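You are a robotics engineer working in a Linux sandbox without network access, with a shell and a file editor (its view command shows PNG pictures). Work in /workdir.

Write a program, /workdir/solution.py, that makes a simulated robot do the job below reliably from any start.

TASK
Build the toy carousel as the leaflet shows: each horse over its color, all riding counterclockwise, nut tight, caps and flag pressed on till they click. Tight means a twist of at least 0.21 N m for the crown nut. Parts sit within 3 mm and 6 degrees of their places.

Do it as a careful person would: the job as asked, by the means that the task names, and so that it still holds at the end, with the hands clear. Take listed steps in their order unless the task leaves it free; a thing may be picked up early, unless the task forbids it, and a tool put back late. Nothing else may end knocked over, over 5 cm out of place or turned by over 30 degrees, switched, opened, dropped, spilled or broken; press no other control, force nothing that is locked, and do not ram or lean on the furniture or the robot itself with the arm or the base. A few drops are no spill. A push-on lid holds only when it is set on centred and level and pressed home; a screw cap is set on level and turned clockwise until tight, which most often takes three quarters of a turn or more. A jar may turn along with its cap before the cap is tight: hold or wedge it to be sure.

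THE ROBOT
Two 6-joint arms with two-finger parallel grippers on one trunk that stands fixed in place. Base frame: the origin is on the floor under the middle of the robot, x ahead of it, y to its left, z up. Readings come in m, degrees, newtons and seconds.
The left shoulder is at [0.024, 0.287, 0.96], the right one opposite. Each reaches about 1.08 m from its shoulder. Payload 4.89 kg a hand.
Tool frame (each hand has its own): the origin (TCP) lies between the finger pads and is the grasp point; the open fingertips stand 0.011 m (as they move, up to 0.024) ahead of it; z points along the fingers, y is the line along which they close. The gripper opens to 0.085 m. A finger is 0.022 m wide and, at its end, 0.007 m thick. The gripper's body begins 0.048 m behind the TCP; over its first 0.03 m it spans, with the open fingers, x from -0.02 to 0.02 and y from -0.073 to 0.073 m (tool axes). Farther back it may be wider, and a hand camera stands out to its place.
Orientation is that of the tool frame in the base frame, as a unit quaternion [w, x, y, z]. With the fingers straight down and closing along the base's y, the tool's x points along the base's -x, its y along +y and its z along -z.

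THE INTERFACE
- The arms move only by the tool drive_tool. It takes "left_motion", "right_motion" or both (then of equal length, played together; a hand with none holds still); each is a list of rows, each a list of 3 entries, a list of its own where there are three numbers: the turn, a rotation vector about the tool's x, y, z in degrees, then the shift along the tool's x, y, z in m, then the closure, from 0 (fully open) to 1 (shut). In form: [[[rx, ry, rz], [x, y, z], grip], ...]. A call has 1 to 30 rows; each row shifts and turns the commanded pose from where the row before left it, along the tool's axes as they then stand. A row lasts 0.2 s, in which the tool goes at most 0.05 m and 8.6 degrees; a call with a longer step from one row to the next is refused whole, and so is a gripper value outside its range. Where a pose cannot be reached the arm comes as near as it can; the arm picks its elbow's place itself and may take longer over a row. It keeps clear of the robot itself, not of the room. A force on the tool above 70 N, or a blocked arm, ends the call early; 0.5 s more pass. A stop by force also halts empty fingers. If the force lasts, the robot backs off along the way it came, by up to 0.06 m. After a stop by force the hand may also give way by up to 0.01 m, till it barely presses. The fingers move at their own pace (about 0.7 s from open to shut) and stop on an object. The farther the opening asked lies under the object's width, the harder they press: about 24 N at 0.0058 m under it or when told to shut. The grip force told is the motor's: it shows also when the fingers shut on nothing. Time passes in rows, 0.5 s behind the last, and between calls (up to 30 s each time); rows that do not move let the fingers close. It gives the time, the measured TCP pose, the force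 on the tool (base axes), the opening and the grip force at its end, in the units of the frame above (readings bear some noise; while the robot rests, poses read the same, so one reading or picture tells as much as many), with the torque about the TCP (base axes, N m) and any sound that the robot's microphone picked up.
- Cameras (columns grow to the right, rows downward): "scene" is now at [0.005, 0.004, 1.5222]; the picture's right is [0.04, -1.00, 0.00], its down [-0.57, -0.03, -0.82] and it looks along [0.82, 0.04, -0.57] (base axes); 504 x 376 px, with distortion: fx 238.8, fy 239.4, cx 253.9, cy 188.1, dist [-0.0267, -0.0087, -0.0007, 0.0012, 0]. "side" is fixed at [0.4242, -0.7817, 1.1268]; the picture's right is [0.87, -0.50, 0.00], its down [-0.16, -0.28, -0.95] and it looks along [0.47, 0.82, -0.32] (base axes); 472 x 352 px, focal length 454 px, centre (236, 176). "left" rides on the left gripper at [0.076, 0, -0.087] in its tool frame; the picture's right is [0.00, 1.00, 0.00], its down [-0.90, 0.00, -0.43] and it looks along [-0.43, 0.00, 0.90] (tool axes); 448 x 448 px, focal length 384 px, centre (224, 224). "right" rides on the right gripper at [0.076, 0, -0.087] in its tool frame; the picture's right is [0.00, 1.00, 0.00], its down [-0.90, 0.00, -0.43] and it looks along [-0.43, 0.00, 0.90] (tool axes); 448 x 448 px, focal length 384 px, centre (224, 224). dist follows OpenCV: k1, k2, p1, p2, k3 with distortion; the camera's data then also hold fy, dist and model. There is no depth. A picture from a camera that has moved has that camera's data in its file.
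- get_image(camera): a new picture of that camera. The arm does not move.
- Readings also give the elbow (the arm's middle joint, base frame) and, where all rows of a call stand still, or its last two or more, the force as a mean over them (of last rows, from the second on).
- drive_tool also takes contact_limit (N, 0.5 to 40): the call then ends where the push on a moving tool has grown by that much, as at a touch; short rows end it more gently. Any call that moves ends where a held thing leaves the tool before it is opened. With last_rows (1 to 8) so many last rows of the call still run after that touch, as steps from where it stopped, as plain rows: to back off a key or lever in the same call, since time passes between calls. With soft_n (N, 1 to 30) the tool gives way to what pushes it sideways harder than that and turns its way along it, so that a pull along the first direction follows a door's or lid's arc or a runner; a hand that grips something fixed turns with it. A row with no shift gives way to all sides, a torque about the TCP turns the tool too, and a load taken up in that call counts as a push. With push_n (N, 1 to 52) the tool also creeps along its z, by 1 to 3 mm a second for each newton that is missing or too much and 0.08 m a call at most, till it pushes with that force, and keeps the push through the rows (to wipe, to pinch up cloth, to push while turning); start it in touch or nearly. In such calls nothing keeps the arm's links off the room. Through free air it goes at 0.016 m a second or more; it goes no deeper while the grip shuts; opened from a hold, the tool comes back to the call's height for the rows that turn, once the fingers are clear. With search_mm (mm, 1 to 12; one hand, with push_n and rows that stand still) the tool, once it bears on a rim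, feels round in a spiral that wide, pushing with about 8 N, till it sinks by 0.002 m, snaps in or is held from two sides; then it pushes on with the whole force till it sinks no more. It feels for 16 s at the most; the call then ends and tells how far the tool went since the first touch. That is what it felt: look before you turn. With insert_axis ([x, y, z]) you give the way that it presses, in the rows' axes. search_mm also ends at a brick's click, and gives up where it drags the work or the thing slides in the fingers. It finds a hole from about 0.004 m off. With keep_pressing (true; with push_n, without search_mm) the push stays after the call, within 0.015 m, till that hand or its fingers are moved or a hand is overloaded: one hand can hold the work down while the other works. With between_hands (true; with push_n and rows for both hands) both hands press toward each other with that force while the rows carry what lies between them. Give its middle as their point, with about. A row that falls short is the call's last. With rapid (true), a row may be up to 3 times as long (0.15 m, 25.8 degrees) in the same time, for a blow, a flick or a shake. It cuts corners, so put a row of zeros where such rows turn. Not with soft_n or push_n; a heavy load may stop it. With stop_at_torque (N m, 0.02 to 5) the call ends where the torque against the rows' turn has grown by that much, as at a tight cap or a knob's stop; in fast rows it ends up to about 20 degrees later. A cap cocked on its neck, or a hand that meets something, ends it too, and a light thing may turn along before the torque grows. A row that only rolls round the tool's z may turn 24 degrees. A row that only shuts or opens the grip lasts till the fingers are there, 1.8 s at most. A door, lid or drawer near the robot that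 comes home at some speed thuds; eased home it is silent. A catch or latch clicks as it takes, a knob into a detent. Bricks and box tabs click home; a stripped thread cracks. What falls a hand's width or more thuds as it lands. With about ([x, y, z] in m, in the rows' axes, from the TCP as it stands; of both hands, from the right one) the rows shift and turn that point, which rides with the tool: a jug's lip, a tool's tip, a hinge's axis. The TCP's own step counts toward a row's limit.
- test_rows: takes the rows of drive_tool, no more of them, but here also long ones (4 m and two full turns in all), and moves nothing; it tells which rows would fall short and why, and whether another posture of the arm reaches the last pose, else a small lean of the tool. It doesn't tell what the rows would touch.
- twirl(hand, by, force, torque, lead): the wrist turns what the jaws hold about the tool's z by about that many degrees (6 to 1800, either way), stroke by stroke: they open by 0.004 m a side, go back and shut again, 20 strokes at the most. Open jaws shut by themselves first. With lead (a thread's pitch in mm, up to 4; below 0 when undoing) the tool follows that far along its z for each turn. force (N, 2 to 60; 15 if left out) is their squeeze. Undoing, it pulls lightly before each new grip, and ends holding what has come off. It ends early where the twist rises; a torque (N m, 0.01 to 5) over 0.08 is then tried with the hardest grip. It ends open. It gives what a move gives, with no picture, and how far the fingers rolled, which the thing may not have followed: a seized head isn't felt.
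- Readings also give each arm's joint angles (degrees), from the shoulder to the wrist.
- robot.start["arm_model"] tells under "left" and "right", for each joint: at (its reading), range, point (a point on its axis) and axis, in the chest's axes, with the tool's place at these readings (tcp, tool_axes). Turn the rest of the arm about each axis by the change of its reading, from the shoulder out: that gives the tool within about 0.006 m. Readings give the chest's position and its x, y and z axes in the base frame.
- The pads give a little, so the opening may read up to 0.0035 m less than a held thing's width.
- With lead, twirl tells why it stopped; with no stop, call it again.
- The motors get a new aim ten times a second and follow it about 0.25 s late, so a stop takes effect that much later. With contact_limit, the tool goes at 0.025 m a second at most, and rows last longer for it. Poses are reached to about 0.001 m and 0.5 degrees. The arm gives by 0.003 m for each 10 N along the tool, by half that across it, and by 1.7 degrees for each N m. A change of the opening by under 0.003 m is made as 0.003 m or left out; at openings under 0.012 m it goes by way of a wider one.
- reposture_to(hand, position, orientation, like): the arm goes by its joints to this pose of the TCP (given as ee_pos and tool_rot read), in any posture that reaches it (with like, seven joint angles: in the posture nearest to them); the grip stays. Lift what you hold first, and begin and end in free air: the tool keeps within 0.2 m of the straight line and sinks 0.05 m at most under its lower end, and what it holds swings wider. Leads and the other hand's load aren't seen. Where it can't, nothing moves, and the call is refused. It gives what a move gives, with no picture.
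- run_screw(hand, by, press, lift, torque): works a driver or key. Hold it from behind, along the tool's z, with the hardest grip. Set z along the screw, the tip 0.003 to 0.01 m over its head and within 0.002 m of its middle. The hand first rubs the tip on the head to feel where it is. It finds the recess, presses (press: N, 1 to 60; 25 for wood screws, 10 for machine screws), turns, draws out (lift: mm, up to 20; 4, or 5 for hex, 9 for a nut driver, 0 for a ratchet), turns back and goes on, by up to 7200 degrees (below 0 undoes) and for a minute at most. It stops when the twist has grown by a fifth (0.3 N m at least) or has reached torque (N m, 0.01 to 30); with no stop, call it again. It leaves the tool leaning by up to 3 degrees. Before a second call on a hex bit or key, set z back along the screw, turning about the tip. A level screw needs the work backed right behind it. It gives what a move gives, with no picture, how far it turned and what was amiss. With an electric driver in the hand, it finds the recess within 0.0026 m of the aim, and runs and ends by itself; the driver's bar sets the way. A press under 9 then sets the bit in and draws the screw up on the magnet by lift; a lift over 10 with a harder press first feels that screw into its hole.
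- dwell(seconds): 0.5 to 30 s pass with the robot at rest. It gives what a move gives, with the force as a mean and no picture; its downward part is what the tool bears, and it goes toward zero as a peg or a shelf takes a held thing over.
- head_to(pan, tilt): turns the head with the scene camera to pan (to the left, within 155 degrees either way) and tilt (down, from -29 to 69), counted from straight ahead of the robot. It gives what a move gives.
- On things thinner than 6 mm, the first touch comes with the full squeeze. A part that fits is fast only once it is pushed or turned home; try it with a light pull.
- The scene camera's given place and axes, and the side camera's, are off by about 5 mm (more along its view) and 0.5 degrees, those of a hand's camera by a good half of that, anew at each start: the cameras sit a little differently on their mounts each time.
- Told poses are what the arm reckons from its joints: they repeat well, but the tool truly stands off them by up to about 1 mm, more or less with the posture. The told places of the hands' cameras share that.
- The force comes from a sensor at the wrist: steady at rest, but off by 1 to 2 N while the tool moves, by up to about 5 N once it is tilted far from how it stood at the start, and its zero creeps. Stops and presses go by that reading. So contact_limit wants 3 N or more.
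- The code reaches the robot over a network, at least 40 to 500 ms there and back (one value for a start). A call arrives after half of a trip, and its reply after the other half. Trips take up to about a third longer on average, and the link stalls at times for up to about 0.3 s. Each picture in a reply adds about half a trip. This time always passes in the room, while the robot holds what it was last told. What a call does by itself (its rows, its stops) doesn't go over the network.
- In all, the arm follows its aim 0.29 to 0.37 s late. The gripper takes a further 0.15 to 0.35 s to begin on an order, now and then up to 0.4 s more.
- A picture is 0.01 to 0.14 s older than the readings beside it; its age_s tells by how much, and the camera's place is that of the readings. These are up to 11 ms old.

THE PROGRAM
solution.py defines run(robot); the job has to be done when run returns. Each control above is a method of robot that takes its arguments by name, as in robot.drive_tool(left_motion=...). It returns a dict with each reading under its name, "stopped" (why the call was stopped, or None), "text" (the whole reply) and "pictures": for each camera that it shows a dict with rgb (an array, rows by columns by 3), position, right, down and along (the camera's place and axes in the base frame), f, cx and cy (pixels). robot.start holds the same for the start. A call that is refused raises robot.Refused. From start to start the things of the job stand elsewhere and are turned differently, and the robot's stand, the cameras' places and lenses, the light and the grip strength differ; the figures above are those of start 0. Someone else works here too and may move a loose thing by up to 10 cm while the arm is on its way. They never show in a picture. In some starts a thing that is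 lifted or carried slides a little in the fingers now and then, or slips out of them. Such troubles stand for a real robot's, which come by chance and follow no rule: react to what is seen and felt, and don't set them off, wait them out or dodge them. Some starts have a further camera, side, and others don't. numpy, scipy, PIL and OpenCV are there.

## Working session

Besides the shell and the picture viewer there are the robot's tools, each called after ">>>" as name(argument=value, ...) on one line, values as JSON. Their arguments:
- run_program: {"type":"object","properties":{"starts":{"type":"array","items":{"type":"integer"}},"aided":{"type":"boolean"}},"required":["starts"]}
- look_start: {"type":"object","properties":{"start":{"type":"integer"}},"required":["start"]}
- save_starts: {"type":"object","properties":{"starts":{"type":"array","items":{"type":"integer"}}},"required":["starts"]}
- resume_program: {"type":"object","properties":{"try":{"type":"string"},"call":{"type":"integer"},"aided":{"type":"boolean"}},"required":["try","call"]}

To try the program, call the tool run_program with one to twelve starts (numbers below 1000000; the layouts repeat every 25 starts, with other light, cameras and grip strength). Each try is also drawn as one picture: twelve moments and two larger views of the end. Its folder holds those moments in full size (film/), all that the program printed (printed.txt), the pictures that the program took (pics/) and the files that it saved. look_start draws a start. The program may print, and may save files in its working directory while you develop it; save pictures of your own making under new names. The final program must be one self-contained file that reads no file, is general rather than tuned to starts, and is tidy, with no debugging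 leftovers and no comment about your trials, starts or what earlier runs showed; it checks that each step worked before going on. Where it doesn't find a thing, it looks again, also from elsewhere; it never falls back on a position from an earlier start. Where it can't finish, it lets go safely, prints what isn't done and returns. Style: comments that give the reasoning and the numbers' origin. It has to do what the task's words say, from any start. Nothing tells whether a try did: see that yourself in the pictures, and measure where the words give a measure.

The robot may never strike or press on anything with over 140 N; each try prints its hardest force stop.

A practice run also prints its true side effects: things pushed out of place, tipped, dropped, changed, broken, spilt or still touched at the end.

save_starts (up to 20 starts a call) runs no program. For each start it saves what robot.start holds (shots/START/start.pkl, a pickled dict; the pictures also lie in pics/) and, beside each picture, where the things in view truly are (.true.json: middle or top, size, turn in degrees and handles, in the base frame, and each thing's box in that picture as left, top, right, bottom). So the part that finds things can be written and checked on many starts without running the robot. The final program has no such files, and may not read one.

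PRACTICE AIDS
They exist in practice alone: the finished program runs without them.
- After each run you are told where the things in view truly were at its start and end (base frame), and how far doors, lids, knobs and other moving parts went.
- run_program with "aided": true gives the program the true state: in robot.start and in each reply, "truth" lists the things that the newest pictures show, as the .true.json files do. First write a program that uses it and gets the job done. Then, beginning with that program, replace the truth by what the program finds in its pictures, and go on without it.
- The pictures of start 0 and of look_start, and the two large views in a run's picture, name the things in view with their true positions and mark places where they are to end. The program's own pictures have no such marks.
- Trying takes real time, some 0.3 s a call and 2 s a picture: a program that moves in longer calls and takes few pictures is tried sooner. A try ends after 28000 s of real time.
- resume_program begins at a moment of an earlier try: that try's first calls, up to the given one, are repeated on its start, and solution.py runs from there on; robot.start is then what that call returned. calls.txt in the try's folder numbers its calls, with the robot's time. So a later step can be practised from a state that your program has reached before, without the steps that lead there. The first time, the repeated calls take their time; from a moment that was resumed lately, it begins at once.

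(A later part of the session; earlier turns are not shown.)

>>> run_program(starts=[25,26,27,28,29,30,31,32,33,34,35,36], aided=true)

```text
start 25: the program ran to its end; ended at 298 s after 171 calls; force stops 0; side effects: none; picture: runs/009_start25/film.png
truly, at the start (base frame, m): carousel deck middle [0.801, 0.078, 0.843], turned -92.0 degrees; center column middle [0.646, 0.474, 0.792], turned -134.0 degrees; horse pole middle [0.914, -0.098, 0.799], turned -175.0 degrees; carousel horse middle [0.68, -0.13, 0.772], turned -66.0 degrees; horse pole middle [0.918, -0.146, 0.799], turned -175.0 degrees; carousel horse middle [0.732, -0.097, 0.772], turned -91.0 degrees; horse pole middle [0.922, -0.194, 0.799], turned -175.0 degrees; carousel horse middle [0.636, -0.227, 0.772], turned 95.0 degrees; horse pole middle [0.926, -0.241, 0.799], turned -175.0 degrees; carousel horse middle [0.806, -0.315, 0.772], turned -94.0 degrees; horse pole middle [0.93, -0.289, 0.799], turned -175.0 degrees; carousel horse middle [0.851, -0.123, 0.772], turned 117.0 degrees; striped canopy middle [0.877, 0.377, 0.768], turned 86.0 degrees; pole cap middle [0.733, -0.265, 0.748], turned -81.0 degrees; pole cap middle [1.055, -0.149, 0.748], turned 108.0 degrees; pole cap middle [0.746, -0.224, 0.748], turned -113.0 degrees
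truly, at the end (base frame, m): carousel deck middle [0.801, 0.078, 0.843], turned -92.0 degrees; center column middle [0.645, 0.473, 0.792], turned -138.0 degrees; horse pole middle [0.914, -0.098, 0.799], turned -175.0 degrees; carousel horse middle [0.68, -0.13, 0.772], turned -66.0 degrees; horse pole middle [0.919, -0.146, 0.799], turned -175.0 degrees; carousel horse middle [0.732, -0.097, 0.772], turned -91.0 degrees; horse pole middle [0.922, -0.194, 0.799], turned -175.0 degrees; carousel horse middle [0.636, -0.227, 0.772], turned 95.0 degrees; horse pole middle [0.926, -0.241, 0.799], turned -175.0 degrees; carousel horse middle [0.806, -0.315, 0.772], turned -94.0 degrees; horse pole middle [0.93, -0.289, 0.799], turned -175.0 degrees; carousel horse middle [0.851, -0.123, 0.772], turned 117.0 degrees; striped canopy middle [0.877, 0.377, 0.768], turned 86.0 degrees; pole cap middle [0.732, -0.265, 0.748], turned -82.0 degrees; pole cap middle [1.055, -0.149, 0.748], turned 107.0 degrees; pole cap middle [0.746, -0.224, 0.748], turned -113.0 degrees
1 w 0.0372 ff 42.4 [-0.2 -0.1  0.3] 0 0.4 []
   set None [-0.5 -0.4  0.2]
   after ([0.645, 0.473, 0.792], 0)
    pink horse closed t 117.0 w 0.0161 ff 44.6 [-0.  -0.9  0.5] 0 0.0 []
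    pink horse lifted t 119.5 w 0.0161 ff 44.8 [-0.3 -0.7  0.2] 0 0.0 []
    pink horse carried t 121.9 w 0.0161 ff 44.8 [ 0.2 -0.9 -0.6] 0 0.0 []
    pink horse back t 124.5 w 0.0161 ff 44.7 [ 0.1 -0.8 -0.3] 0 0.0 []
   set contact [-0.1  0.1  0.4]
   after ([0.68, -0.13, 0.772], 0)
    blue horse closed t 143.5 w 0.0161 ff 44.9 [0.  0.1 0.5] 0 0.0 []
    blue horse lifted t 146.0 w 0.0161 ff 45.2 [0.1 0.3 0.3] 0 0.1 []
    blue horse carried t 148.5 w 0.0161 ff 44.7 [-0.3 -0.1  0.5] 0 0.1 []
    blue horse back t 151.0 w 0.0161 ff 44.7 [0.2 0.2 0.2] 0 0.0 []
   set None [ 0.2 -0.5 -0.2]
   after ([0.732, -0.097, 0.772], 0)
    yellow horse closed t 167.0 w 0.0161 ff 44.9 [ 0.  -0.1  0.5] 0 0.0 []
    yellow horse lifted t 169.6 w 0.0161 ff 44.8 [ 0.3 -0.1 -0.5] 0 0.0 []
    yellow horse carried t 172.3 w 0.0161 ff 44.8 [ 0.4 -0.3  0.1] 0 0.2 []
    yellow horse back t 175.0 w 0.0161 ff 45.0 [ 0.3 -0.6 -0.3] 0 0.1 []
   set None [ 0.3 -0.   0.2]
   after ([0.636, -0.227, 0.772], 0)
    pole closed t 192.2 w 0.0081 ff 44.2 [ 0. -0.  0.] 0 0.0 []
    pole lifted t 194.8 w 0.0081 ff 44.7 [ 0.  -0.  -0.1] 0 0.0 []
    pole carried t 198.1 w 0.0081 ff 44.8 [ 0.1 -1.1  0.1] 0 0.0 []
    pole back t 201.4 w 0.0081 ff 45.2 [ 0.5 -0.8  0.3] 0 0.0 []
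   set contact [ 0.6 -0.2  0.4]
   after ([0.919, -0.146, 0.799], 0)
    cap closed t 218.5 w 0.0177 ff 44.9 [0.  0.  0.8] 0 0.0 []
    cap lifted t 221.0 w 0.0177 ff 45.2 [ 0.1  0.  -0.1] 0 0.0 []
    cap carried t 224.0 w 0.0177 ff 44.9 [ 0.3  0.5 -0.2] 0 0.0 []
    cap back t 226.9 w 0.0177 ff 45.2 [-0.2  0.2  0.5] 0 0.0 []
   set None [ 0.2  0.5 -0.3]
   after ([0.732, -0.265, 0.748], 0)
    cap closed t 245.2 w 0.0177 ff 44.8 [-0.  -0.   0.8] 0 0.0 []
    cap lifted t 247.8 w 0.0177 ff 44.7 [0.2 0.2 0.4] 0 0.2 []
    cap carried t 253.2 w 0.0177 ff 44.3 [ 0.  -0.2  0.1] 0 0.0 []
    cap back t 258.9 w 0.0177 ff 44.4 [-0.5  0.3  0.1] 0 0.2 []
   set None [0.3 0.7 0.7]
   after ([1.055, -0.149, 0.748], 0)
    canopy closed t 281.8 w 0.0295 ff 45.0 [ 0.  1. -0.] 0 0.0 []
    canopy lifted t 284.3 w 0.0295 ff 44.4 [ 0.2  0.7 -0.7] 0 0.1 []
    canopy carried t 287.1 w 0.0295 ff 44.4 [-0.3  0.6 -0.4] 0 0.1 []
    canopy back t 289.9 w 0.0295 ff 45.2 [-0.1  0.2 -0.4] 0 0.3 []
   set None [ 0.2  0.2 -0.5]
   after ([0.877, 0.377, 0.768], 0)

start 26: the program ran to its end; ended at 258 s after 154 calls; force stops 0; side effects: none; picture: runs/009_start26/film.png
truly, at the start (base frame, m): carousel deck middle [0.785, 0.063, 0.843], turned 97.0 degrees; center column middle [0.626, 0.147, 0.792], turned 76.0 degrees; horse pole middle [0.938, -0.179, 0.799], turned 170.0 degrees; carousel horse middle [0.703, -0.122, 0.772], turned -104.0 degrees; horse pole middle [0.93, -0.226, 0.799], turned 170.0 degrees; carousel horse middle [0.949, -0.082, 0.772], turned -89.0 degrees; horse pole middle [0.921, -0.273, 0.799], turned 170.0 degrees; carousel horse middle [0.759, -0.214, 0.772], turned 67.0 degrees; horse pole middle [0.913, -0.32, 0.799], turned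 170.0 degrees; carousel horse middle [0.841, -0.35, 0.772], turned -75.0 degrees; horse pole middle [0.905, -0.368, 0.799], turned 170.0 degrees; carousel horse middle [0.854, -0.205, 0.772], turned 86.0 degrees; striped canopy middle [0.858, 0.371, 0.768], turned -88.0 degrees; pole cap middle [0.998, -0.191, 0.748], turned -93.0 degrees; pole cap middle [0.751, -0.107, 0.748], turned 102.0 degrees; pole cap middle [0.807, -0.28, 0.748], turned 58.0 degrees
truly, at the end (base frame, m): carousel deck middle [0.785, 0.063, 0.843], turned 97.0 degrees; center column middle [0.627, 0.148, 0.792], turned 76.0 degrees; horse pole middle [0.938, -0.179, 0.799], turned 170.0 degrees; carousel horse middle [0.703, -0.122, 0.772], turned -104.0 degrees; horse pole middle [0.93, -0.226, 0.799], turned 170.0 degrees; carousel horse middle [0.949, -0.082, 0.772], turned -89.0 degrees; horse pole middle [0.921, -0.273, 0.799], turned 170.0 degrees; carousel horse middle [0.767, -0.214, 0.772], turned 82.0 degrees; horse pole middle [0.913, -0.32, 0.799], turned 170.0 degrees; carousel horse middle [0.841, -0.35, 0.772], turned -75.0 degrees; horse pole middle [0.905, -0.368, 0.799], turned 170.0 degrees; carousel horse middle [0.854, -0.205, 0.772], turned 86.0 degrees; striped canopy middle [0.859, 0.371, 0.768], turned -88.0 degrees; pole cap middle [0.999, -0.192, 0.748], turned -93.0 degrees; pole cap middle [0.751, -0.107, 0.748], turned 102.0 degrees; pole cap middle [0.807, -0.28, 0.748], turned 58.0 degrees
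 [0.74, 0.805]}, {'name': 'carousel horse', 'centre': [0.767, -0.214, 0.772], 'size': [0.075, 0.016, 0.065], 'yaw': 82.0, 'tilt': 0, 'foot_top_z': [0.74, 0.805]}, {'name': 'carousel horse', 'centre': [0.841, -0.35, 0.772], 'size': [0.075, 0.016, 0.065], 'yaw': -75.0, 'tilt': 0, 'foot_top_z': [0.74, 0.805]}, {'name': 'carousel horse', 'centre': [0.854, -0.205, 0.772], 'size': [0.075, 0.016, 0.065], 'yaw': 86.0, 'tilt': 0, 'foot_top_z': [0.74, 0.805]}]
[{'name': 'carousel horse', 'centre': [0.703, -0.122, 0.772], 'size': [0.075, 0.016, 0.065], 'yaw': -104.0, 'tilt': 0, 'foot_top_z': [0.74, 0.805]}, {'name': 'carousel horse', 'centre': [0.949, -0.082, 0.772], 'size': [0.075, 0.016, 0.065], 'yaw': -89.0, 'tilt': 0, 'foot_top_z': [0.74, 0.805]}, {'name': 'carousel horse', 'centre': [0.767, -0.214, 0.772], 'size': [0.075, 0.016, 0.065], 'yaw': 82.0, 'tilt': 0, 'foot_top_z': [0.74, 0.805]}, {'name': 'carousel horse', 'centre': [0.841, -0.35, 0.772], 'size': [0.075, 0.016, 0.065], 'yaw': -75.0, 'tilt': 0, 'foot_top_z': [0.74, 0.805]}, {'name': 'carousel horse', 'centre': [0.854, -0.205, 0.772], 'size': [0.075, 0.016, 0.065], 'yaw': 86.0, 'tilt': 0, 'foot_top_z': [0.74, 0.805]}]
    pole closed t 159.4 w 0.008 ff 32.1 [ 0.  0. -0.] 0 0.0 []
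    pole lifted t 161.8 w 0.008 ff 31.9 [-0.2  0.1  0.4] 0 0.0 []
    pole carried t 165.0 w 0.008 ff 31.0 [-0.7  0.  -2.2] 0 0.0 []
ODD pole back t 168.2 w 0.008 ff 31.8 [ 0.   0.1 -2.9] 0 0.0 []
   set contact [0.7 0.2 3.6]
   after ([0.93, -0.226, 0.799], 1)
    cap closed t 184.7 w 0.0181 ff 32.0 [0.  0.  0.7] 0 0.0 []
    cap lifted t 187.1 w 0.0181 ff 31.8 [ 0.7  0.2 -0.1] 0 0.0 []
    cap carried t 191.6 w 0.0181 ff 31.3 [ 0.5  0.1 -0. ] 0 0.1 []
    cap back t 196.5 w 0.0181 ff 31.3 [ 0.7 -0.3  0.2] 0 0.3 []
   set contact [ 0.2 -0.8 -0.1]
   after ([0.999, -0.192, 0.748], 0)
    cap closed t 213.6 w 0.0163 ff 31.7 [ 0.  -0.   0.8] 0 0.0 []
    cap lifted t 216.0 w 0.0163 ff 31.7 [0.  0.1 0.4] 0 0.0 []
    cap carried t 218.4 w 0.0163 ff 31.1 [-0.2  0.1 -0. ] 0 0.0 []
    cap back t 220.8 w 0.0163 ff 31.6 [-0.2 -0.7 -0.1] 0 0.0 []
   set None [ 0.4 -0.7  0.4]
   after ([0.751, -0.107, 0.748], 0)
    canopy closed t 242.1 w 0.0283 ff 31.6 [-0. -0.  0.] 0 0.0 []
    canopy lifted t 244.5 w 0.0283 ff 31.8 [ 0.6  0.8 -0.3] 0 0.0 []
    canopy carried t 247.1 w 0.0283 ff 31.4 [0.8 0.6 0.3] 0 0.0 []
    canopy back t 249.8 w 0.0283 ff 31.8 [0.2 0.6 0.1] 0 0.0 []
   set None [-0.1  0.   0.3]
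   after ([0.859, 0.371, 0.768], 0)

start 27: the program ran to its end; ended at 238 s after 167 calls; force stops 0; side effects: none; picture: runs/009_start27/film.png
truly, at the start (base frame, m): carousel deck middle [0.848, 0.044, 0.843], turned 0.0 degrees; center column middle [0.651, 0.036, 0.792], turned 39.0 degrees; horse pole middle [0.928, -0.14, 0.799], turned 179.0 degrees; carousel horse middle [0.704, -0.144, 0.772], turned -106.0 degrees; horse pole middle [0.927, -0.188, 0.799], turned 179.0 degrees; carousel horse middle [0.808, -0.132, 0.772], turned -96.0 degrees; horse pole middle [0.926, -0.236, 0.799], turned 179.0 degrees; carousel horse middle [0.738, -0.263, 0.772], turned 76.0 degrees; horse pole middle [0.925, -0.284, 0.799], turned 179.0 degrees; carousel horse middle [0.803, -0.35, 0.772], turned -81.0 degrees; horse pole middle [0.924, -0.332, 0.799], turned 179.0 degrees; carousel horse middle [0.864, -0.293, 0.772], turned 69.0 degrees; striped canopy middle [0.827, 0.373, 0.768], turned 115.0 degrees; pole cap middle [0.652, -0.055, 0.748], turned -124.0 degrees; pole cap middle [0.636, -0.338, 0.748], turned -84.0 degrees; pole cap middle [0.989, -0.095, 0.748], turned 178.0 degrees
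truly, at the end (base frame, m): carousel deck middle [0.848, 0.044, 0.843], turned 0.0 degrees; center column middle [0.651, 0.036, 0.792], turned 39.0 degrees; horse pole middle [0.928, -0.14, 0.799], turned 179.0 degrees; carousel horse middle [0.705, -0.144, 0.772], turned -106.0 degrees; horse pole middle [0.927, -0.188, 0.799], turned 179.0 degrees; carousel horse middle [0.807, -0.132, 0.772], turned -96.0 degrees; horse pole middle [0.926, -0.236, 0.799], turned 179.0 degrees; carousel horse middle [0.738, -0.263, 0.772], turned 76.0 degrees; horse pole middle [0.925, -0.284, 0.799], turned 179.0 degrees; carousel horse middle [0.803, -0.35, 0.772], turned -81.0 degrees; horse pole middle [0.924, -0.332, 0.799], turned 179.0 degrees; carousel horse middle [0.864, -0.293, 0.772], turned 69.0 degrees; striped canopy middle [0.827, 0.373, 0.768], turned 115.0 degrees; pole cap middle [0.651, -0.056, 0.748], turned -118.0 degrees; pole cap middle [0.638, -0.338, 0.748], turned -95.0 degrees; pole cap middle [0.989, -0.095, 0.748], turned 178.0 degrees
4] 0 0.1 []
    column back t 77.0 w 0.0372 ff 42.8 [-0.3  0.3 -0.3] 0 0.0 []
   set None [0.5 0.6 0.6]
   after ([0.651, 0.036, 0.792], 0)
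    pink horse closed t 96.9 w 0.016 ff 43.4 [0.  0.1 0.5] 0 0.0 []
    pink horse lifted t 99.0 w 0.016 ff 43.1 [ 0.3  0.3 -0.2] 0 0.0 []
    pink horse carried t 101.0 w 0.016 ff 43.9 [ 0.5 -0.6  0.4] 0 0.0 []
    pink horse back t 103.0 w 0.016 ff 43.7 [ 0.1 -0.8 -0.2] 0 0.0 []
   set None [ 1.  -0.5  0.1]
   after ([0.705, -0.144, 0.772], 0)
    blue horse closed t 116.0 w 0.016 ff 43.9 [0.  0.1 0.5] 0 0.0 []
    blue horse lifted t 118.0 w 0.016 ff 43.7 [ 0.1 -0.1 -0.2] 0 0.0 []
    blue horse carried t 120.2 w 0.016 ff 44.0 [ 0.6 -0.3  0.2] 0 0.0 []
    blue horse back t 122.5 w 0.016 ff 44.3 [-0.6  0.2 -0.5] 0 0.0 []
   set None [-0.4  0.1  0.1]
   after ([0.807, -0.132, 0.772], 0)
    yellow horse closed t 136.0 w 0.016 ff 43.6 [-0.  -0.1  0.5] 0 0.0 []
    yellow horse lifted t 138.0 w 0.016 ff 43.4 [ 0.6 -0.5  0.4] 0 0.1 []
    yellow horse carried t 140.4 w 0.016 ff 43.9 [-0.2 -0.3  0.3] 0 0.0 []
    yellow horse back t 142.8 w 0.016 ff 44.2 [ 0.5 -0.8 -0.3] 0 0.1 []
   set None [ 0.1 -0.1 -0.4]
   after ([0.738, -0.263, 0.772], 0)
    pole closed t 156.8 w 0.008 ff 43.9 [ 0.  0. -0.] 0 0.0 []
    pole lifted t 158.8 w 0.008 ff 43.4 [0.  0.4 0.4] 0 0.0 []
    pole carried t 161.6 w 0.008 ff 43.9 [0.2 0.9 0.4] 0 0.2 []
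    pole back t 164.4 w 0.008 ff 43.8 [-0.4  0.9  0.6] 0 0.0 []
   set None [ 0.1 -0.3 -0.4]
   after ([0.927, -0.188, 0.799], 0)
    cap closed t 178.6 w 0.0168 ff 44.2 [-1.  -1.   0.8] 0 0.0 []
    cap lifted t 180.6 w 0.0168 ff 43.4 [-0.7 -0.9  0.6] 0 0.3 []
    cap carried t 182.6 w 0.0168 ff 44.0 [-0.6 -0.7  0.5] 0 0.3 []
    cap back t 184.7 w 0.0168 ff 43.9 [-0.7 -1.2 -0.1] 0 0.3 []
   set None [-0.1 -0.2  0.3]
   after ([0.651, -0.056, 0.748], 0)
    cap closed t 198.6 w 0.0168 ff 43.8 [2.  0.  0.8] 0 0.0 []
    cap lifted t 200.7 w 0.0168 ff 43.9 [2.3 0.  0.5] 0 0.1 []
    cap carried t 203.4 w 0.0168 ff 43.7 [ 1.8 -0.5  0.3] 0 0.0 []
    cap back t 206.3 w 0.0168 ff 43.6 [ 2.2 -0.1  0.6] 0 0.1 []
   set contact [-0.2  0.2  0.2]
   after ([0.638, -0.338, 0.748], 0)
    canopy closed t 224.6 w 0.03 ff 43.5 [0. 0. 0.] 0 0.0 []
    canopy lifted t 226.7 w 0.03 ff 43.9 [-0.2  1.1  0.2] 0 0.0 []
    canopy carried t 228.9 w 0.03 ff 43.4 [-0.2  0.5 -0. ] 0 0.2 []
    canopy back t 231.1 w 0.03 ff 43.7 [-0.9  0.3 -0.4] 0 0.2 []
   set None [-0.4  0.4  0.1]
   after ([0.827, 0.373, 0.768], 0)

start 28: the program ran to its end; ended at 303 s after 169 calls; force stops 0; side effects: none; picture: runs/009_start28/film.png
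truly, at the start (base frame, m): carousel deck middle [0.807, 0.089, 0.843], turned -76.0 degrees; center column middle [0.693, 0.315, 0.792], turned -60.0 degrees; horse pole middle [0.937, -0.101, 0.799], turned 168.0 degrees; carousel horse middle [0.633, -0.065, 0.772], turned -65.0 degrees; horse pole middle [0.927, -0.148, 0.799], turned 168.0 degrees; carousel horse middle [0.745, -0.098, 0.772], turned -62.0 degrees; horse pole middle [0.916, -0.195, 0.799], turned 168.0 degrees; carousel horse middle [0.778, -0.188, 0.772], turned 130.0 degrees; horse pole middle [0.906, -0.241, 0.799], turned 168.0 degrees; carousel horse middle [0.823, -0.304, 0.772], turned -101.0 degrees; horse pole middle [0.896, -0.288, 0.799], turned 168.0 degrees; carousel horse middle [0.838, -0.201, 0.772], turned 93.0 degrees; striped canopy middle [0.856, 0.355, 0.768], turned -175.0 degrees; pole cap middle [0.596, 0.014, 0.748], turned -162.0 degrees; pole cap middle [0.665, -0.281, 0.748], turned 1.0 degrees; pole cap middle [0.604, 0.075, 0.748], turned 20.0 degrees
truly, at the end (base frame, m): carousel deck middle [0.873, 0.065, 0.843], turned -77.0 degrees; center column middle [0.693, 0.314, 0.792], turned -59.0 degrees; horse pole middle [0.937, -0.101, 0.799], turned 168.0 degrees; carousel horse middle [0.633, -0.065, 0.772], turned -65.0 degrees; horse pole middle [0.926, -0.148, 0.799], turned 167.0 degrees; carousel horse middle [0.745, -0.098, 0.772], turned -62.0 degrees; horse pole middle [0.916, -0.195, 0.799], turned 168.0 degrees; carousel horse middle [0.779, -0.187, 0.772], turned 130.0 degrees; horse pole middle [0.906, -0.241, 0.799], turned 168.0 degrees; carousel horse middle [0.823, -0.304, 0.772], turned -101.0 degrees; horse pole middle [0.896, -0.288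, 0.799], turned 168.0 degrees; carousel horse middle [0.838, -0.201, 0.772], turned 93.0 degrees; striped canopy middle [0.856, 0.355, 0.768], turned -175.0 degrees; pole cap middle [0.596, 0.014, 0.748], turned -158.0 degrees; pole cap middle [0.665, -0.281, 0.748], turned 1.0 degrees; pole cap middle [0.604, 0.075, 0.748], turned 20.0 degrees
  column back t 92.2 w 0.0374 ff 43.8 [-0.2 -0.1 -0.4] 0 0.4 []
   set None [-0.2 -0.6  0.1]
   after ([0.693, 0.314, 0.792], 0)
    pink horse closed t 114.3 w 0.0159 ff 44.1 [-0.   0.1  0.5] 0 0.0 []
    pink horse lifted t 117.0 w 0.0159 ff 44.2 [ 0.  -0.9 -0.6] 0 0.1 []
    pink horse carried t 119.7 w 0.0159 ff 44.0 [-0.3 -0.5 -0.1] 0 0.2 []
    pink horse back t 122.4 w 0.0159 ff 44.0 [ 0.2 -0.1  0.4] 0 0.2 []
   set None [ 0.6 -0.1  1. ]
   after ([0.633, -0.065, 0.772], 0)
    blue horse closed t 139.0 w 0.0159 ff 43.6 [-0.   0.1  0.5] 0 0.0 []
    blue horse lifted t 141.8 w 0.0159 ff 44.3 [ 0.1  0.7 -0.2] 0 0.0 []
    blue horse carried t 144.5 w 0.0159 ff 43.9 [-0.2  0.1  0.3] 0 0.0 []
    blue horse back t 147.4 w 0.0159 ff 43.7 [-0.3  0.2  0. ] 0 0.0 []
   set None [0.1 0.2 0.2]
   after ([0.745, -0.098, 0.772], 0)
    yellow horse closed t 164.0 w 0.0159 ff 43.4 [0.1 0.9 0.5] 0 0.0 []
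    yellow horse lifted t 166.6 w 0.0159 ff 43.3 [-0.1  0.8  0.2] 0 0.0 []
    yellow horse carried t 169.4 w 0.0159 ff 43.8 [0.6 1.1 0.4] 0 0.1 []
    yellow horse back t 172.3 w 0.0159 ff 43.7 [-0.4  1.7 -0.2] 0 0.1 []
   set None [ 0.7 -0.2 -0. ]
   after ([0.779, -0.187, 0.772], 0)
    pole closed t 189.7 w 0.0081 ff 44.3 [-0.  1.  0.] 0 0.0 []
    pole lifted t 192.4 w 0.0081 ff 43.9 [-0.3  0.9 -0.3] 0 0.1 []
    pole carried t 196.0 w 0.0081 ff 43.7 [-0.1  0.4  0.1] 0 0.1 []
    pole back t 199.5 w 0.0081 ff 43.9 [-0.9  0.3  0.1] 0 0.1 []
   set None [-0.3 -0.4  0.2]
   after ([0.926, -0.148, 0.799], 0)
    cap closed t 223.8 w 0.0166 ff 44.0 [ 0.  -0.   0.7] 0 0.0 []
    cap lifted t 226.6 w 0.0166 ff 44.2 [ 0.4 -0.2  0.8] 0 0.0 []
    cap carried t 229.4 w 0.0166 ff 43.5 [ 0.1 -0.1  0.4] 0 0.0 []
    cap back t 232.4 w 0.0166 ff 43.7 [0.2 0.  0.2] 0 0.3 []
   set None [ 0.  -0.2  0.2]
   after ([0.596, 0.014, 0.748], 0)
    cap closed t 254.9 w 0.0163 ff 43.9 [0.  1.  0.8] 0 0.0 []
    cap lifted t 257.7 w 0.0163 ff 43.6 [-0.4  1.   0.5] 0 0.0 []
    cap carried t 260.7 w 0.0163 ff 44.0 [-0.3  0.5  0.3] 0 0.2 []
    cap back t 263.9 w 0.0163 ff 43.4 [0.3 0.5 0.1] 0 0.3 []
   set contact [ 0.  -0.3  0.3]
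   after ([0.665, -0.281, 0.748], 0)
    canopy closed t 285.9 w 0.03 ff 43.8 [0. 0. 0.] 0 0.0 []
    canopy lifted t 288.7 w 0.03 ff 43.3 [0.  0.9 0.4] 0 0.2 []
    canopy carried t 291.6 w 0.03 ff 43.5 [0.6 0.5 0.1] 0 0.3 []
    canopy back t 294.5 w 0.03 ff 44.0 [-0.8  1.   0.3] 0 0.2 []
   set None [ 0.4  0.6 -0.1]
   after ([0.856, 0.355, 0.768], 0)

start 29: the program ran to its end; ended at 257 s after 167 calls; force stops 0; side effects: none; picture: runs/009_start29/film.png
truly, at the start (base frame, m): carousel deck middle [0.843, -0.029, 0.843], turned -110.0 degrees; center column middle [0.672, 0.181, 0.792], turned -110.0 degrees; horse pole middle [0.892, -0.226, 0.799], turned -178.0 degrees; carousel horse middle [0.759, -0.301, 0.772], turned -110.0 degrees; horse pole middle [0.894, -0.274, 0.799], turned -178.0 degrees; carousel horse middle [0.82, -0.234, 0.772], turned -60.0 degrees; horse pole middle [0.895, -0.322, 0.799], turned -178.0 degrees; carousel horse middle [0.683, -0.304, 0.772], turned 132.0 degrees; horse pole middle [0.897, -0.37, 0.799], turned -178.0 degrees; carousel horse middle [0.814, -0.479, 0.772], turned -82.0 degrees; horse pole middle [0.899, -0.418, 0.799], turned -178.0 degrees; carousel horse middle [0.957, -0.25, 0.772], turned 78.0 degrees; striped canopy middle [0.852, 0.266, 0.768], turned 158.0 degrees; pole cap middle [0.743, -0.392, 0.748], turned -71.0 degrees; pole cap middle [0.674, -0.384, 0.748], turned 112.0 degrees; pole cap middle [0.68, -0.204, 0.748], turned 75.0 degrees
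truly, at the end (base frame, m): carousel deck middle [0.843, -0.029, 0.843], turned -110.0 degrees; center column middle [0.672, 0.181, 0.792], turned -110.0 degrees; horse pole middle [0.892, -0.226, 0.799], turned -178.0 degrees; carousel horse middle [0.758, -0.301, 0.772], turned -110.0 degrees; horse pole middle [0.894, -0.274, 0.799], turned -178.0 degrees; carousel horse middle [0.821, -0.234, 0.772], turned -60.0 degrees; horse pole middle [0.895, -0.322, 0.799], turned -178.0 degrees; carousel horse middle [0.682, -0.304, 0.772], turned 132.0 degrees; horse pole middle [0.897, -0.37, 0.799], turned -178.0 degrees; carousel horse middle [0.814, -0.479, 0.772], turned -82.0 degrees; horse pole middle [0.899, -0.418, 0.799], turned -178.0 degrees; carousel horse middle [0.957, -0.25, 0.772], turned 78.0 degrees; striped canopy middle [0.851, 0.267, 0.768], turned 159.0 degrees; pole cap middle [0.744, -0.393, 0.748], turned -70.0 degrees; pole cap middle [0.674, -0.384, 0.748], turned 112.0 degrees; pole cap middle [0.68, -0.204, 0.748], turned 75.0 degrees
t 80.2 w 0.0375 ff 32.9 [-0.2  0.9  0.4] 0 0.0 []
   set None [ 0.2 -0.1  0.2]
   after ([0.672, 0.181, 0.792], 0)
    pink horse closed t 99.7 w 0.0161 ff 32.9 [-1.   1.1  0.5] 0 0.0 []
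    pink horse lifted t 102.0 w 0.0161 ff 33.0 [-0.9  1.5  0.5] 0 0.0 []
    pink horse carried t 104.8 w 0.0161 ff 33.2 [-0.5  1.1  0.4] 0 0.0 []
    pink horse back t 107.6 w 0.0161 ff 33.0 [-0.4  0.6  0.5] 0 0.0 []
   set None [-0.7 -0.  -0.2]
   after ([0.758, -0.301, 0.772], 0)
    blue horse closed t 124.3 w 0.0161 ff 33.2 [-0.1  0.1  0.5] 0 0.0 []
    blue horse lifted t 126.6 w 0.0161 ff 32.3 [-0.4 -0.   0. ] 0 0.0 []
    blue horse carried t 129.3 w 0.0161 ff 32.7 [ 0.4 -0.2 -0.1] 0 0.1 []
    blue horse back t 131.9 w 0.0161 ff 32.9 [-0.1 -0.3  0.1] 0 0.1 []
   set None [ 0.7  0.  -0.7]
   after ([0.821, -0.234, 0.772], 0)
    yellow horse closed t 145.8 w 0.0161 ff 32.2 [-0.9 -0.1  0.5] 0 0.0 []
    yellow horse lifted t 148.2 w 0.0161 ff 33.2 [-0.5 -0.3 -0.2] 0 0.0 []
    yellow horse carried t 151.1 w 0.0161 ff 32.7 [-0.1 -0.6  0.6] 0 0.0 []
    yellow horse back t 153.9 w 0.0161 ff 32.4 [-0.7 -0.2  0.3] 0 0.1 []
   set None [ 0.1 -0.8  0.3]
   after ([0.682, -0.304, 0.772], 0)
    pole closed t 168.5 w 0.0081 ff 33.1 [0. 0. 0.] 0 0.0 []
    pole lifted t 170.7 w 0.0081 ff 32.4 [-0.5 -0.1 -0.1] 0 0.0 []
    pole carried t 173.8 w 0.0081 ff 33.0 [0.  0.6 0.1] 0 0.0 []
    pole back t 176.8 w 0.0081 ff 32.7 [-0.8  0.7 -0.1] 0 0.0 []
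   set None [-0.3  0.   0.6]
   after ([0.893, -0.275, 0.799], 2)
    cap closed t 191.4 w 0.0177 ff 32.8 [-0.  -1.   0.7] 0 0.0 []
    cap lifted t 193.6 w 0.0177 ff 32.7 [ 0.6 -0.8 -0.1] 0 0.0 []
    cap carried t 197.1 w 0.0177 ff 32.4 [ 0.8 -0.4  0.6] 0 0.3 []
    cap back t 200.7 w 0.0177 ff 32.6 [-0.1 -1.1  0.5] 0 0.3 []
   set None [ 0.  -0.4 -0.8]
   after ([0.744, -0.393, 0.748], 0)
    cap closed t 214.4 w 0.0177 ff 33.5 [0.  0.  0.8] 0 0.0 []
    cap lifted t 216.7 w 0.0177 ff 32.7 [0.2 0.1 0.5] 0 0.0 []
    cap carried t 219.9 w 0.0177 ff 32.9 [ 0.3 -0.7  0.6] 0 0.0 []
    cap back t 223.4 w 0.0177 ff 33.1 [ 0.2 -0.1  0.3] 0 0.0 []
   set None [ 0.5 -0.1 -0.3]
   after ([0.674, -0.384, 0.748], 0)
    canopy closed t 242.5 w 0.0288 ff 32.8 [0. 1. 0.] 0 0.0 []
    canopy lifted t 244.7 w 0.0288 ff 32.3 [0.4 0.7 0.3] 0 0.0 []
    canopy carried t 247.2 w 0.0288 ff 32.9 [-0.4  1.1 -0. ] 0 0.0 []
    canopy back t 249.6 w 0.0288 ff 33.0 [-0.4  1.1  0.5] 0 0.0 []
   set None [-0.2  0.7  0.2]
   after ([0.851, 0.267, 0.768], 0)

start 30: the program ran to its end; ended at 245 s after 170 calls; force stops 0; side effects: none; picture: runs/009_start30/film.png
truly, at the start (base frame, m): carousel deck middle [0.824, -0.011, 0.843], turned 4.0 degrees; center column middle [0.645, 0.341, 0.792], turned 3.0 degrees; horse pole middle [0.957, -0.212, 0.799], turned -179.0 degrees; carousel horse middle [0.789, -0.235, 0.772], turned -109.0 degrees; horse pole middle [0.957, -0.26, 0.799], turned -179.0 degrees; carousel horse middle [0.905, -0.214, 0.772], turned -97.0 degrees; horse pole middle [0.958, -0.308, 0.799], turned -179.0 degrees; carousel horse middle [0.693, -0.231, 0.772], turned 112.0 degrees; horse pole middle [0.959, -0.356, 0.799], turned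 -179.0 degrees; carousel horse middle [0.722, -0.357, 0.772], turned -58.0 degrees; horse pole middle [0.96, -0.404, 0.799], turned -179.0 degrees; carousel horse middle [0.826, -0.342, 0.772], turned 74.0 degrees; striped canopy middle [0.835, 0.32, 0.768], turned -3.0 degrees; pole cap middle [0.67, -0.447, 0.748], turned -132.0 degrees; pole cap middle [0.677, -0.109, 0.748], turned 85.0 degrees; pole cap middle [0.65, -0.348, 0.748], turned -110.0 degrees
truly, at the end (base frame, m): carousel deck middle [0.824, -0.011, 0.843], turned 4.0 degrees; center column middle [0.645, 0.342, 0.792], turned 3.0 degrees; horse pole middle [0.957, -0.212, 0.799], turned -179.0 degrees; carousel horse middle [0.791, -0.231, 0.772], turned -134.0 degrees; horse pole middle [0.958, -0.26, 0.799], turned -180.0 degrees; carousel horse middle [0.906, -0.214, 0.772], turned -97.0 degrees; horse pole middle [0.958, -0.308, 0.799], turned -179.0 degrees; carousel horse middle [0.693, -0.231, 0.772], turned 112.0 degrees; horse pole middle [0.959, -0.356, 0.799], turned -179.0 degrees; carousel horse middle [0.722, -0.357, 0.772], turned -58.0 degrees; horse pole middle [0.96, -0.404, 0.799], turned -179.0 degrees; carousel horse middle [0.826, -0.342, 0.772], turned 74.0 degrees; striped canopy middle [0.835, 0.32, 0.768], turned -3.0 degrees; pole cap middle [0.669, -0.447, 0.748], turned -132.0 degrees; pole cap middle [0.677, -0.109, 0.748], turned 102.0 degrees; pole cap middle [0.65, -0.348, 0.748], turned -110.0 degrees
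yaw': -97.0, 'tilt': 0, 'foot_top_z': [0.74, 0.805]}, {'name': 'carousel horse', 'centre': [0.693, -0.231, 0.772], 'size': [0.075, 0.016, 0.065], 'yaw': 112.0, 'tilt': 0, 'foot_top_z': [0.74, 0.805]}, {'name': 'carousel horse', 'centre': [0.722, -0.357, 0.772], 'size': [0.075, 0.016, 0.065], 'yaw': -58.0, 'tilt': 0, 'foot_top_z': [0.74, 0.805]}, {'name': 'carousel horse', 'centre': [0.826, -0.342, 0.772], 'size': [0.075, 0.016, 0.065], 'yaw': 74.0, 'tilt': 0, 'foot_top_z': [0.74, 0.805]}]
    blue horse closed t 118.3 w 0.016 ff 29.5 [0.  0.1 0.5] 0 0.0 []
    blue horse lifted t 120.2 w 0.016 ff 30.0 [-0.2  0.2 -0.1] 0 0.0 []
    blue horse carried t 123.4 w 0.016 ff 30.0 [-0.3 -0.2 -0.4] 0 0.3 []
    blue horse back t 126.5 w 0.016 ff 29.8 [-0.3  0.1  0.5] 0 0.4 []
   set contact [0.7 0.3 0.5]
   after ([0.906, -0.214, 0.772], 0)
    yellow horse closed t 143.5 w 0.016 ff 29.5 [ 0.  -0.1  0.5] 0 0.0 []
    yellow horse lifted t 145.4 w 0.016 ff 29.8 [-0.2  0.   0.2] 0 0.0 []
    yellow horse carried t 147.6 w 0.016 ff 30.1 [ 0.3 -0.4  0.5] 0 0.0 []
    yellow horse back t 149.7 w 0.016 ff 29.4 [-0.1  0.3  0.4] 0 0.0 []
   set None [-0.2 -0.4 -0.7]
   after ([0.693, -0.231, 0.772], 0)
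    pole closed t 163.2 w 0.008 ff 29.4 [0. 0. 0.] 0 0.0 []
    pole lifted t 165.1 w 0.008 ff 29.8 [-0.1 -0.1 -0.6] 0 0.1 []
    pole carried t 168.0 w 0.008 ff 29.9 [ 0.  -0.1 -0.4] 0 0.0 []
    pole back t 171.0 w 0.008 ff 29.8 [ 0.8 -0.1  0.5] 0 0.0 []
   set None [1.3 0.2 0.6]
   after ([0.958, -0.26, 0.799], 0)
    cap closed t 184.8 w 0.0176 ff 29.8 [-1.   0.   0.8] 0 0.0 []
    cap lifted t 186.7 w 0.0176 ff 29.9 [-0.4  0.1  0.8] 0 0.0 []
    cap carried t 189.9 w 0.0176 ff 29.7 [-1.3 -0.5  0.7] 0 0.0 []
    cap back t 193.0 w 0.0176 ff 29.6 [-0.4 -0.2  0.7] 0 0.1 []
   set None [-0.3 -0.2 -0.7]
   after ([0.669, -0.447, 0.748], 0)
    cap closed t 207.6 w 0.018 ff 29.4 [0.  0.  0.8] 0 0.0 []
    cap lifted t 209.5 w 0.018 ff 29.8 [0.1 0.1 0.3] 0 0.0 []
    cap carried t 211.3 w 0.018 ff 30.1 [0.5 0.2 0.3] 0 0.0 []
    cap back t 213.2 w 0.0168 ff 29.3 [0.3 0.  0.4] 0 0.0 []
   set None [ 0.4  0.3 -0.2]
   after ([0.677, -0.109, 0.748], 0)
    canopy closed t 232.5 w 0.0296 ff 29.9 [ 0. -0. -0.] 0 0.0 []
    canopy lifted t 234.4 w 0.0296 ff 29.9 [ 0.5  0.2 -0.3] 0 0.1 []
    canopy carried t 236.7 w 0.0296 ff 29.5 [-0.5  0.2  0.3] 0 0.2 []
    canopy back t 238.8 w 0.0296 ff 29.8 [ 0.1  0.1 -0. ] 0 0.1 []
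   set None [0.1 0.4 0.4]
   after ([0.835, 0.32, 0.768], 0)

start 31: the program ran to its end; ended at 239 s after 172 calls; force stops 0; side effects: none; picture: runs/009_start31/film.png
truly, at the start (base frame, m): carousel deck middle [0.834, -0.021, 0.843], turned -86.0 degrees; center column middle [0.665, 0.029, 0.792], turned -111.0 degrees; horse pole middle [0.911, -0.211, 0.799], turned 175.0 degrees; carousel horse middle [0.759, -0.239, 0.772], turned -125.0 degrees; horse pole middle [0.906, -0.258, 0.799], turned 175.0 degrees; carousel horse middle [0.835, -0.208, 0.772], turned -85.0 degrees; horse pole middle [0.902, -0.306, 0.799], turned 175.0 degrees; carousel horse middle [0.629, -0.267, 0.772], turned 95.0 degrees; horse pole middle [0.897, -0.354, 0.799], turned 175.0 degrees; carousel horse middle [0.817, -0.419, 0.772], turned -116.0 degrees; horse pole middle [0.893, -0.402, 0.799], turned 175.0 degrees; carousel horse middle [0.831, -0.324, 0.772], turned 97.0 degrees; striped canopy middle [0.848, 0.259, 0.768], turned -97.0 degrees; pole cap middle [0.685, -0.345, 0.748], turned 129.0 degrees; pole cap middle [0.625, -0.181, 0.748], turned -87.0 degrees; pole cap middle [1.102, -0.221, 0.748], turned -130.0 degrees
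truly, at the end (base frame, m): carousel deck middle [0.834, -0.021, 0.843], turned -86.0 degrees; center column middle [0.665, 0.03, 0.792], turned -111.0 degrees; horse pole middle [0.911, -0.211, 0.799], turned 175.0 degrees; carousel horse middle [0.759, -0.239, 0.772], turned -125.0 degrees; horse pole middle [0.906, -0.258, 0.799], turned 175.0 degrees; carousel horse middle [0.835, -0.208, 0.772], turned -85.0 degrees; horse pole middle [0.902, -0.306, 0.799], turned 175.0 degrees; carousel horse middle [0.629, -0.268, 0.772], turned 95.0 degrees; horse pole middle [0.897, -0.354, 0.799], turned 175.0 degrees; carousel horse middle [0.817, -0.419, 0.772], turned -116.0 degrees; horse pole middle [0.893, -0.402, 0.799], turned 175.0 degrees; carousel horse middle [0.831, -0.324, 0.772], turned 97.0 degrees; striped canopy middle [0.834, 0.259, 0.768], turned -95.0 degrees; pole cap middle [0.685, -0.345, 0.748], turned 135.0 degrees; pole cap middle [0.625, -0.181, 0.748], turned -88.0 degrees; pole cap middle [1.102, -0.221, 0.748], turned -130.0 degrees
 0)
    cap closed t 201.5 w 0.0175 ff 41.7 [0.  0.  0.8] 0 0.0 []
    cap lifted t 203.4 w 0.0175 ff 42.0 [-0.5 -0.1 -0. ] 0 0.0 []
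    cap carried t 205.2 w 0.0175 ff 42.2 [-0.7 -0.1  0.5] 0 0.0 []
    cap back t 207.1 w 0.0175 ff 42.3 [-0.1 -0.3  0.3] 0 0.0 []
   set None [0.7 0.7 0.3]
   after ([0.625, -0.181, 0.748], 0)
    canopy closed t 225.7 w 0.0297 ff 41.6 [0. 1. 0.] 0 0.0 []
    canopy lifted t 227.6 w 0.0297 ff 42.2 [-0.1  0.8  0.2] 0 0.0 []
STOP stopped in row 4 (left hand): the held thing left the tool; the commanded pose is now the measured one allow a turn about the tool's z of: [180.0, -170.0]
chest position: [-0.0, 0.0001, 0.9601]
chest axes: [[1.0, 0.0, -0.0001], [0.0, 1.0, -0.0001], [0.0001, 0.0001, 1.0]]
head pan, tilt: [-3.5, 42.0]
stopped in row 4 (left hand): the held thing left the tool; the commanded pose is now the measured one 229.1
LOST canopy stopped in row 4 (left hand): the held thing left the tool; the commanded pose is now the measured one time_s: 229.1
left_ee_pos: [0.8018, 0.2607, 1.0021]
left_tool_rot: [0.001, -0.028, 1.0, 0.0]
left_wrist_force: [-0.1, 0.4, 0.0]
left_torque: [-0.05, -0.02, 0.0]
left_gripper_width: 0.0
left_finger_force: 33.4
left_joint angles: [2.0, 37.4, 0.0, 60.5, 98.0, 90.0, 5.1]
left_elbow: [0.3179, 0.404, 1.2979]
right_ee_pos: [0.4793, -0.5197, 1.0384]
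right_tool_rot: [0.002, 0.0, 1.0, 0.0]
right_wrist_force: [0.4, -0.2, -0.4]
right_torque: [0.05, 0.05, -0.01]
right_gripper_width: 0.0851
right_finger_force: 0.0
right_joint angles: [-31.6, -9.6, 0.0, 114.1, 104.7, 89.9, -31.6]
right_elbow: [0.0038, -0.3771, 1.379]
left joints allow a turn about the tool's z of: [180.0, -170.0]
chest position: [-0.0, 0.0001, 0.9601]
chest axes: [[1.0, 0.0, -0.0001], [0.0, 1.0, -0.0001], [0.0001, 0.0001, 1.0]]
head pan, tilt: [-3.5, 42.0]
stopped in row 4 (left hand): the held thing left the tool; the commanded pose is now the measured one
[{'name': 'striped canopy', 'centre': [0.834, 0.259, 0.768], 'size': [0.208, 0.208, 0.056], 'yaw': -95.0, 'tilt': 0, 'foot_top_z': [0.74, 0.796]}]
[{'name': 'striped canopy', 'centre': [0.834, 0.259, 0.768], 'size': [0.208, 0.208, 0.056], 'yaw': -95.0, 'tilt': 0, 'foot_top_z': [0.74, 0.796]}]
[{'name': 'striped canopy', 'centre': [0.834, 0.259, 0.768], 'size': [0.208, 0.208, 0.056], 'yaw': -95.0, 'tilt': 0, 'foot_top_z': [0.74, 0.796]}]
[{'name': 'striped canopy', 'centre': [0.834, 0.259, 0.768], 'size': [0.208, 0.208, 0.056], 'yaw': -95.0, 'tilt': 0, 'foot_top_z': [0.74, 0.796]}]

start 32: the program ran to its end; ended at 253 s after 167 calls; force stops 0; side effects: none; picture: runs/009_start32/film.png
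truly, at the start (base frame, m): carousel deck middle [0.85, 0.014, 0.843], turned -78.0 degrees; center column middle [0.716, 0.188, 0.792], turned 111.0 degrees; horse pole middle [0.91, -0.206, 0.799], turned -150.0 degrees; carousel horse middle [0.705, -0.255, 0.772], turned -95.0 degrees; horse pole middle [0.934, -0.248, 0.799], turned -150.0 degrees; carousel horse middle [0.821, -0.197, 0.772], turned -64.0 degrees; horse pole middle [0.957, -0.29, 0.799], turned -150.0 degrees; carousel horse middle [0.761, -0.398, 0.772], turned 126.0 degrees; horse pole middle [0.981, -0.331, 0.799], turned -150.0 degrees; carousel horse middle [0.853, -0.416, 0.772], turned -85.0 degrees; horse pole middle [1.005, -0.373, 0.799], turned -150.0 degrees; carousel horse middle [0.77, -0.273, 0.772], turned 88.0 degrees; striped canopy middle [0.791, 0.359, 0.768], turned 166.0 degrees; pole cap middle [0.637, -0.345, 0.748], turned 79.0 degrees; pole cap middle [0.689, -0.185, 0.748], turned -67.0 degrees; pole cap middle [0.962, -0.439, 0.748], turned 41.0 degrees
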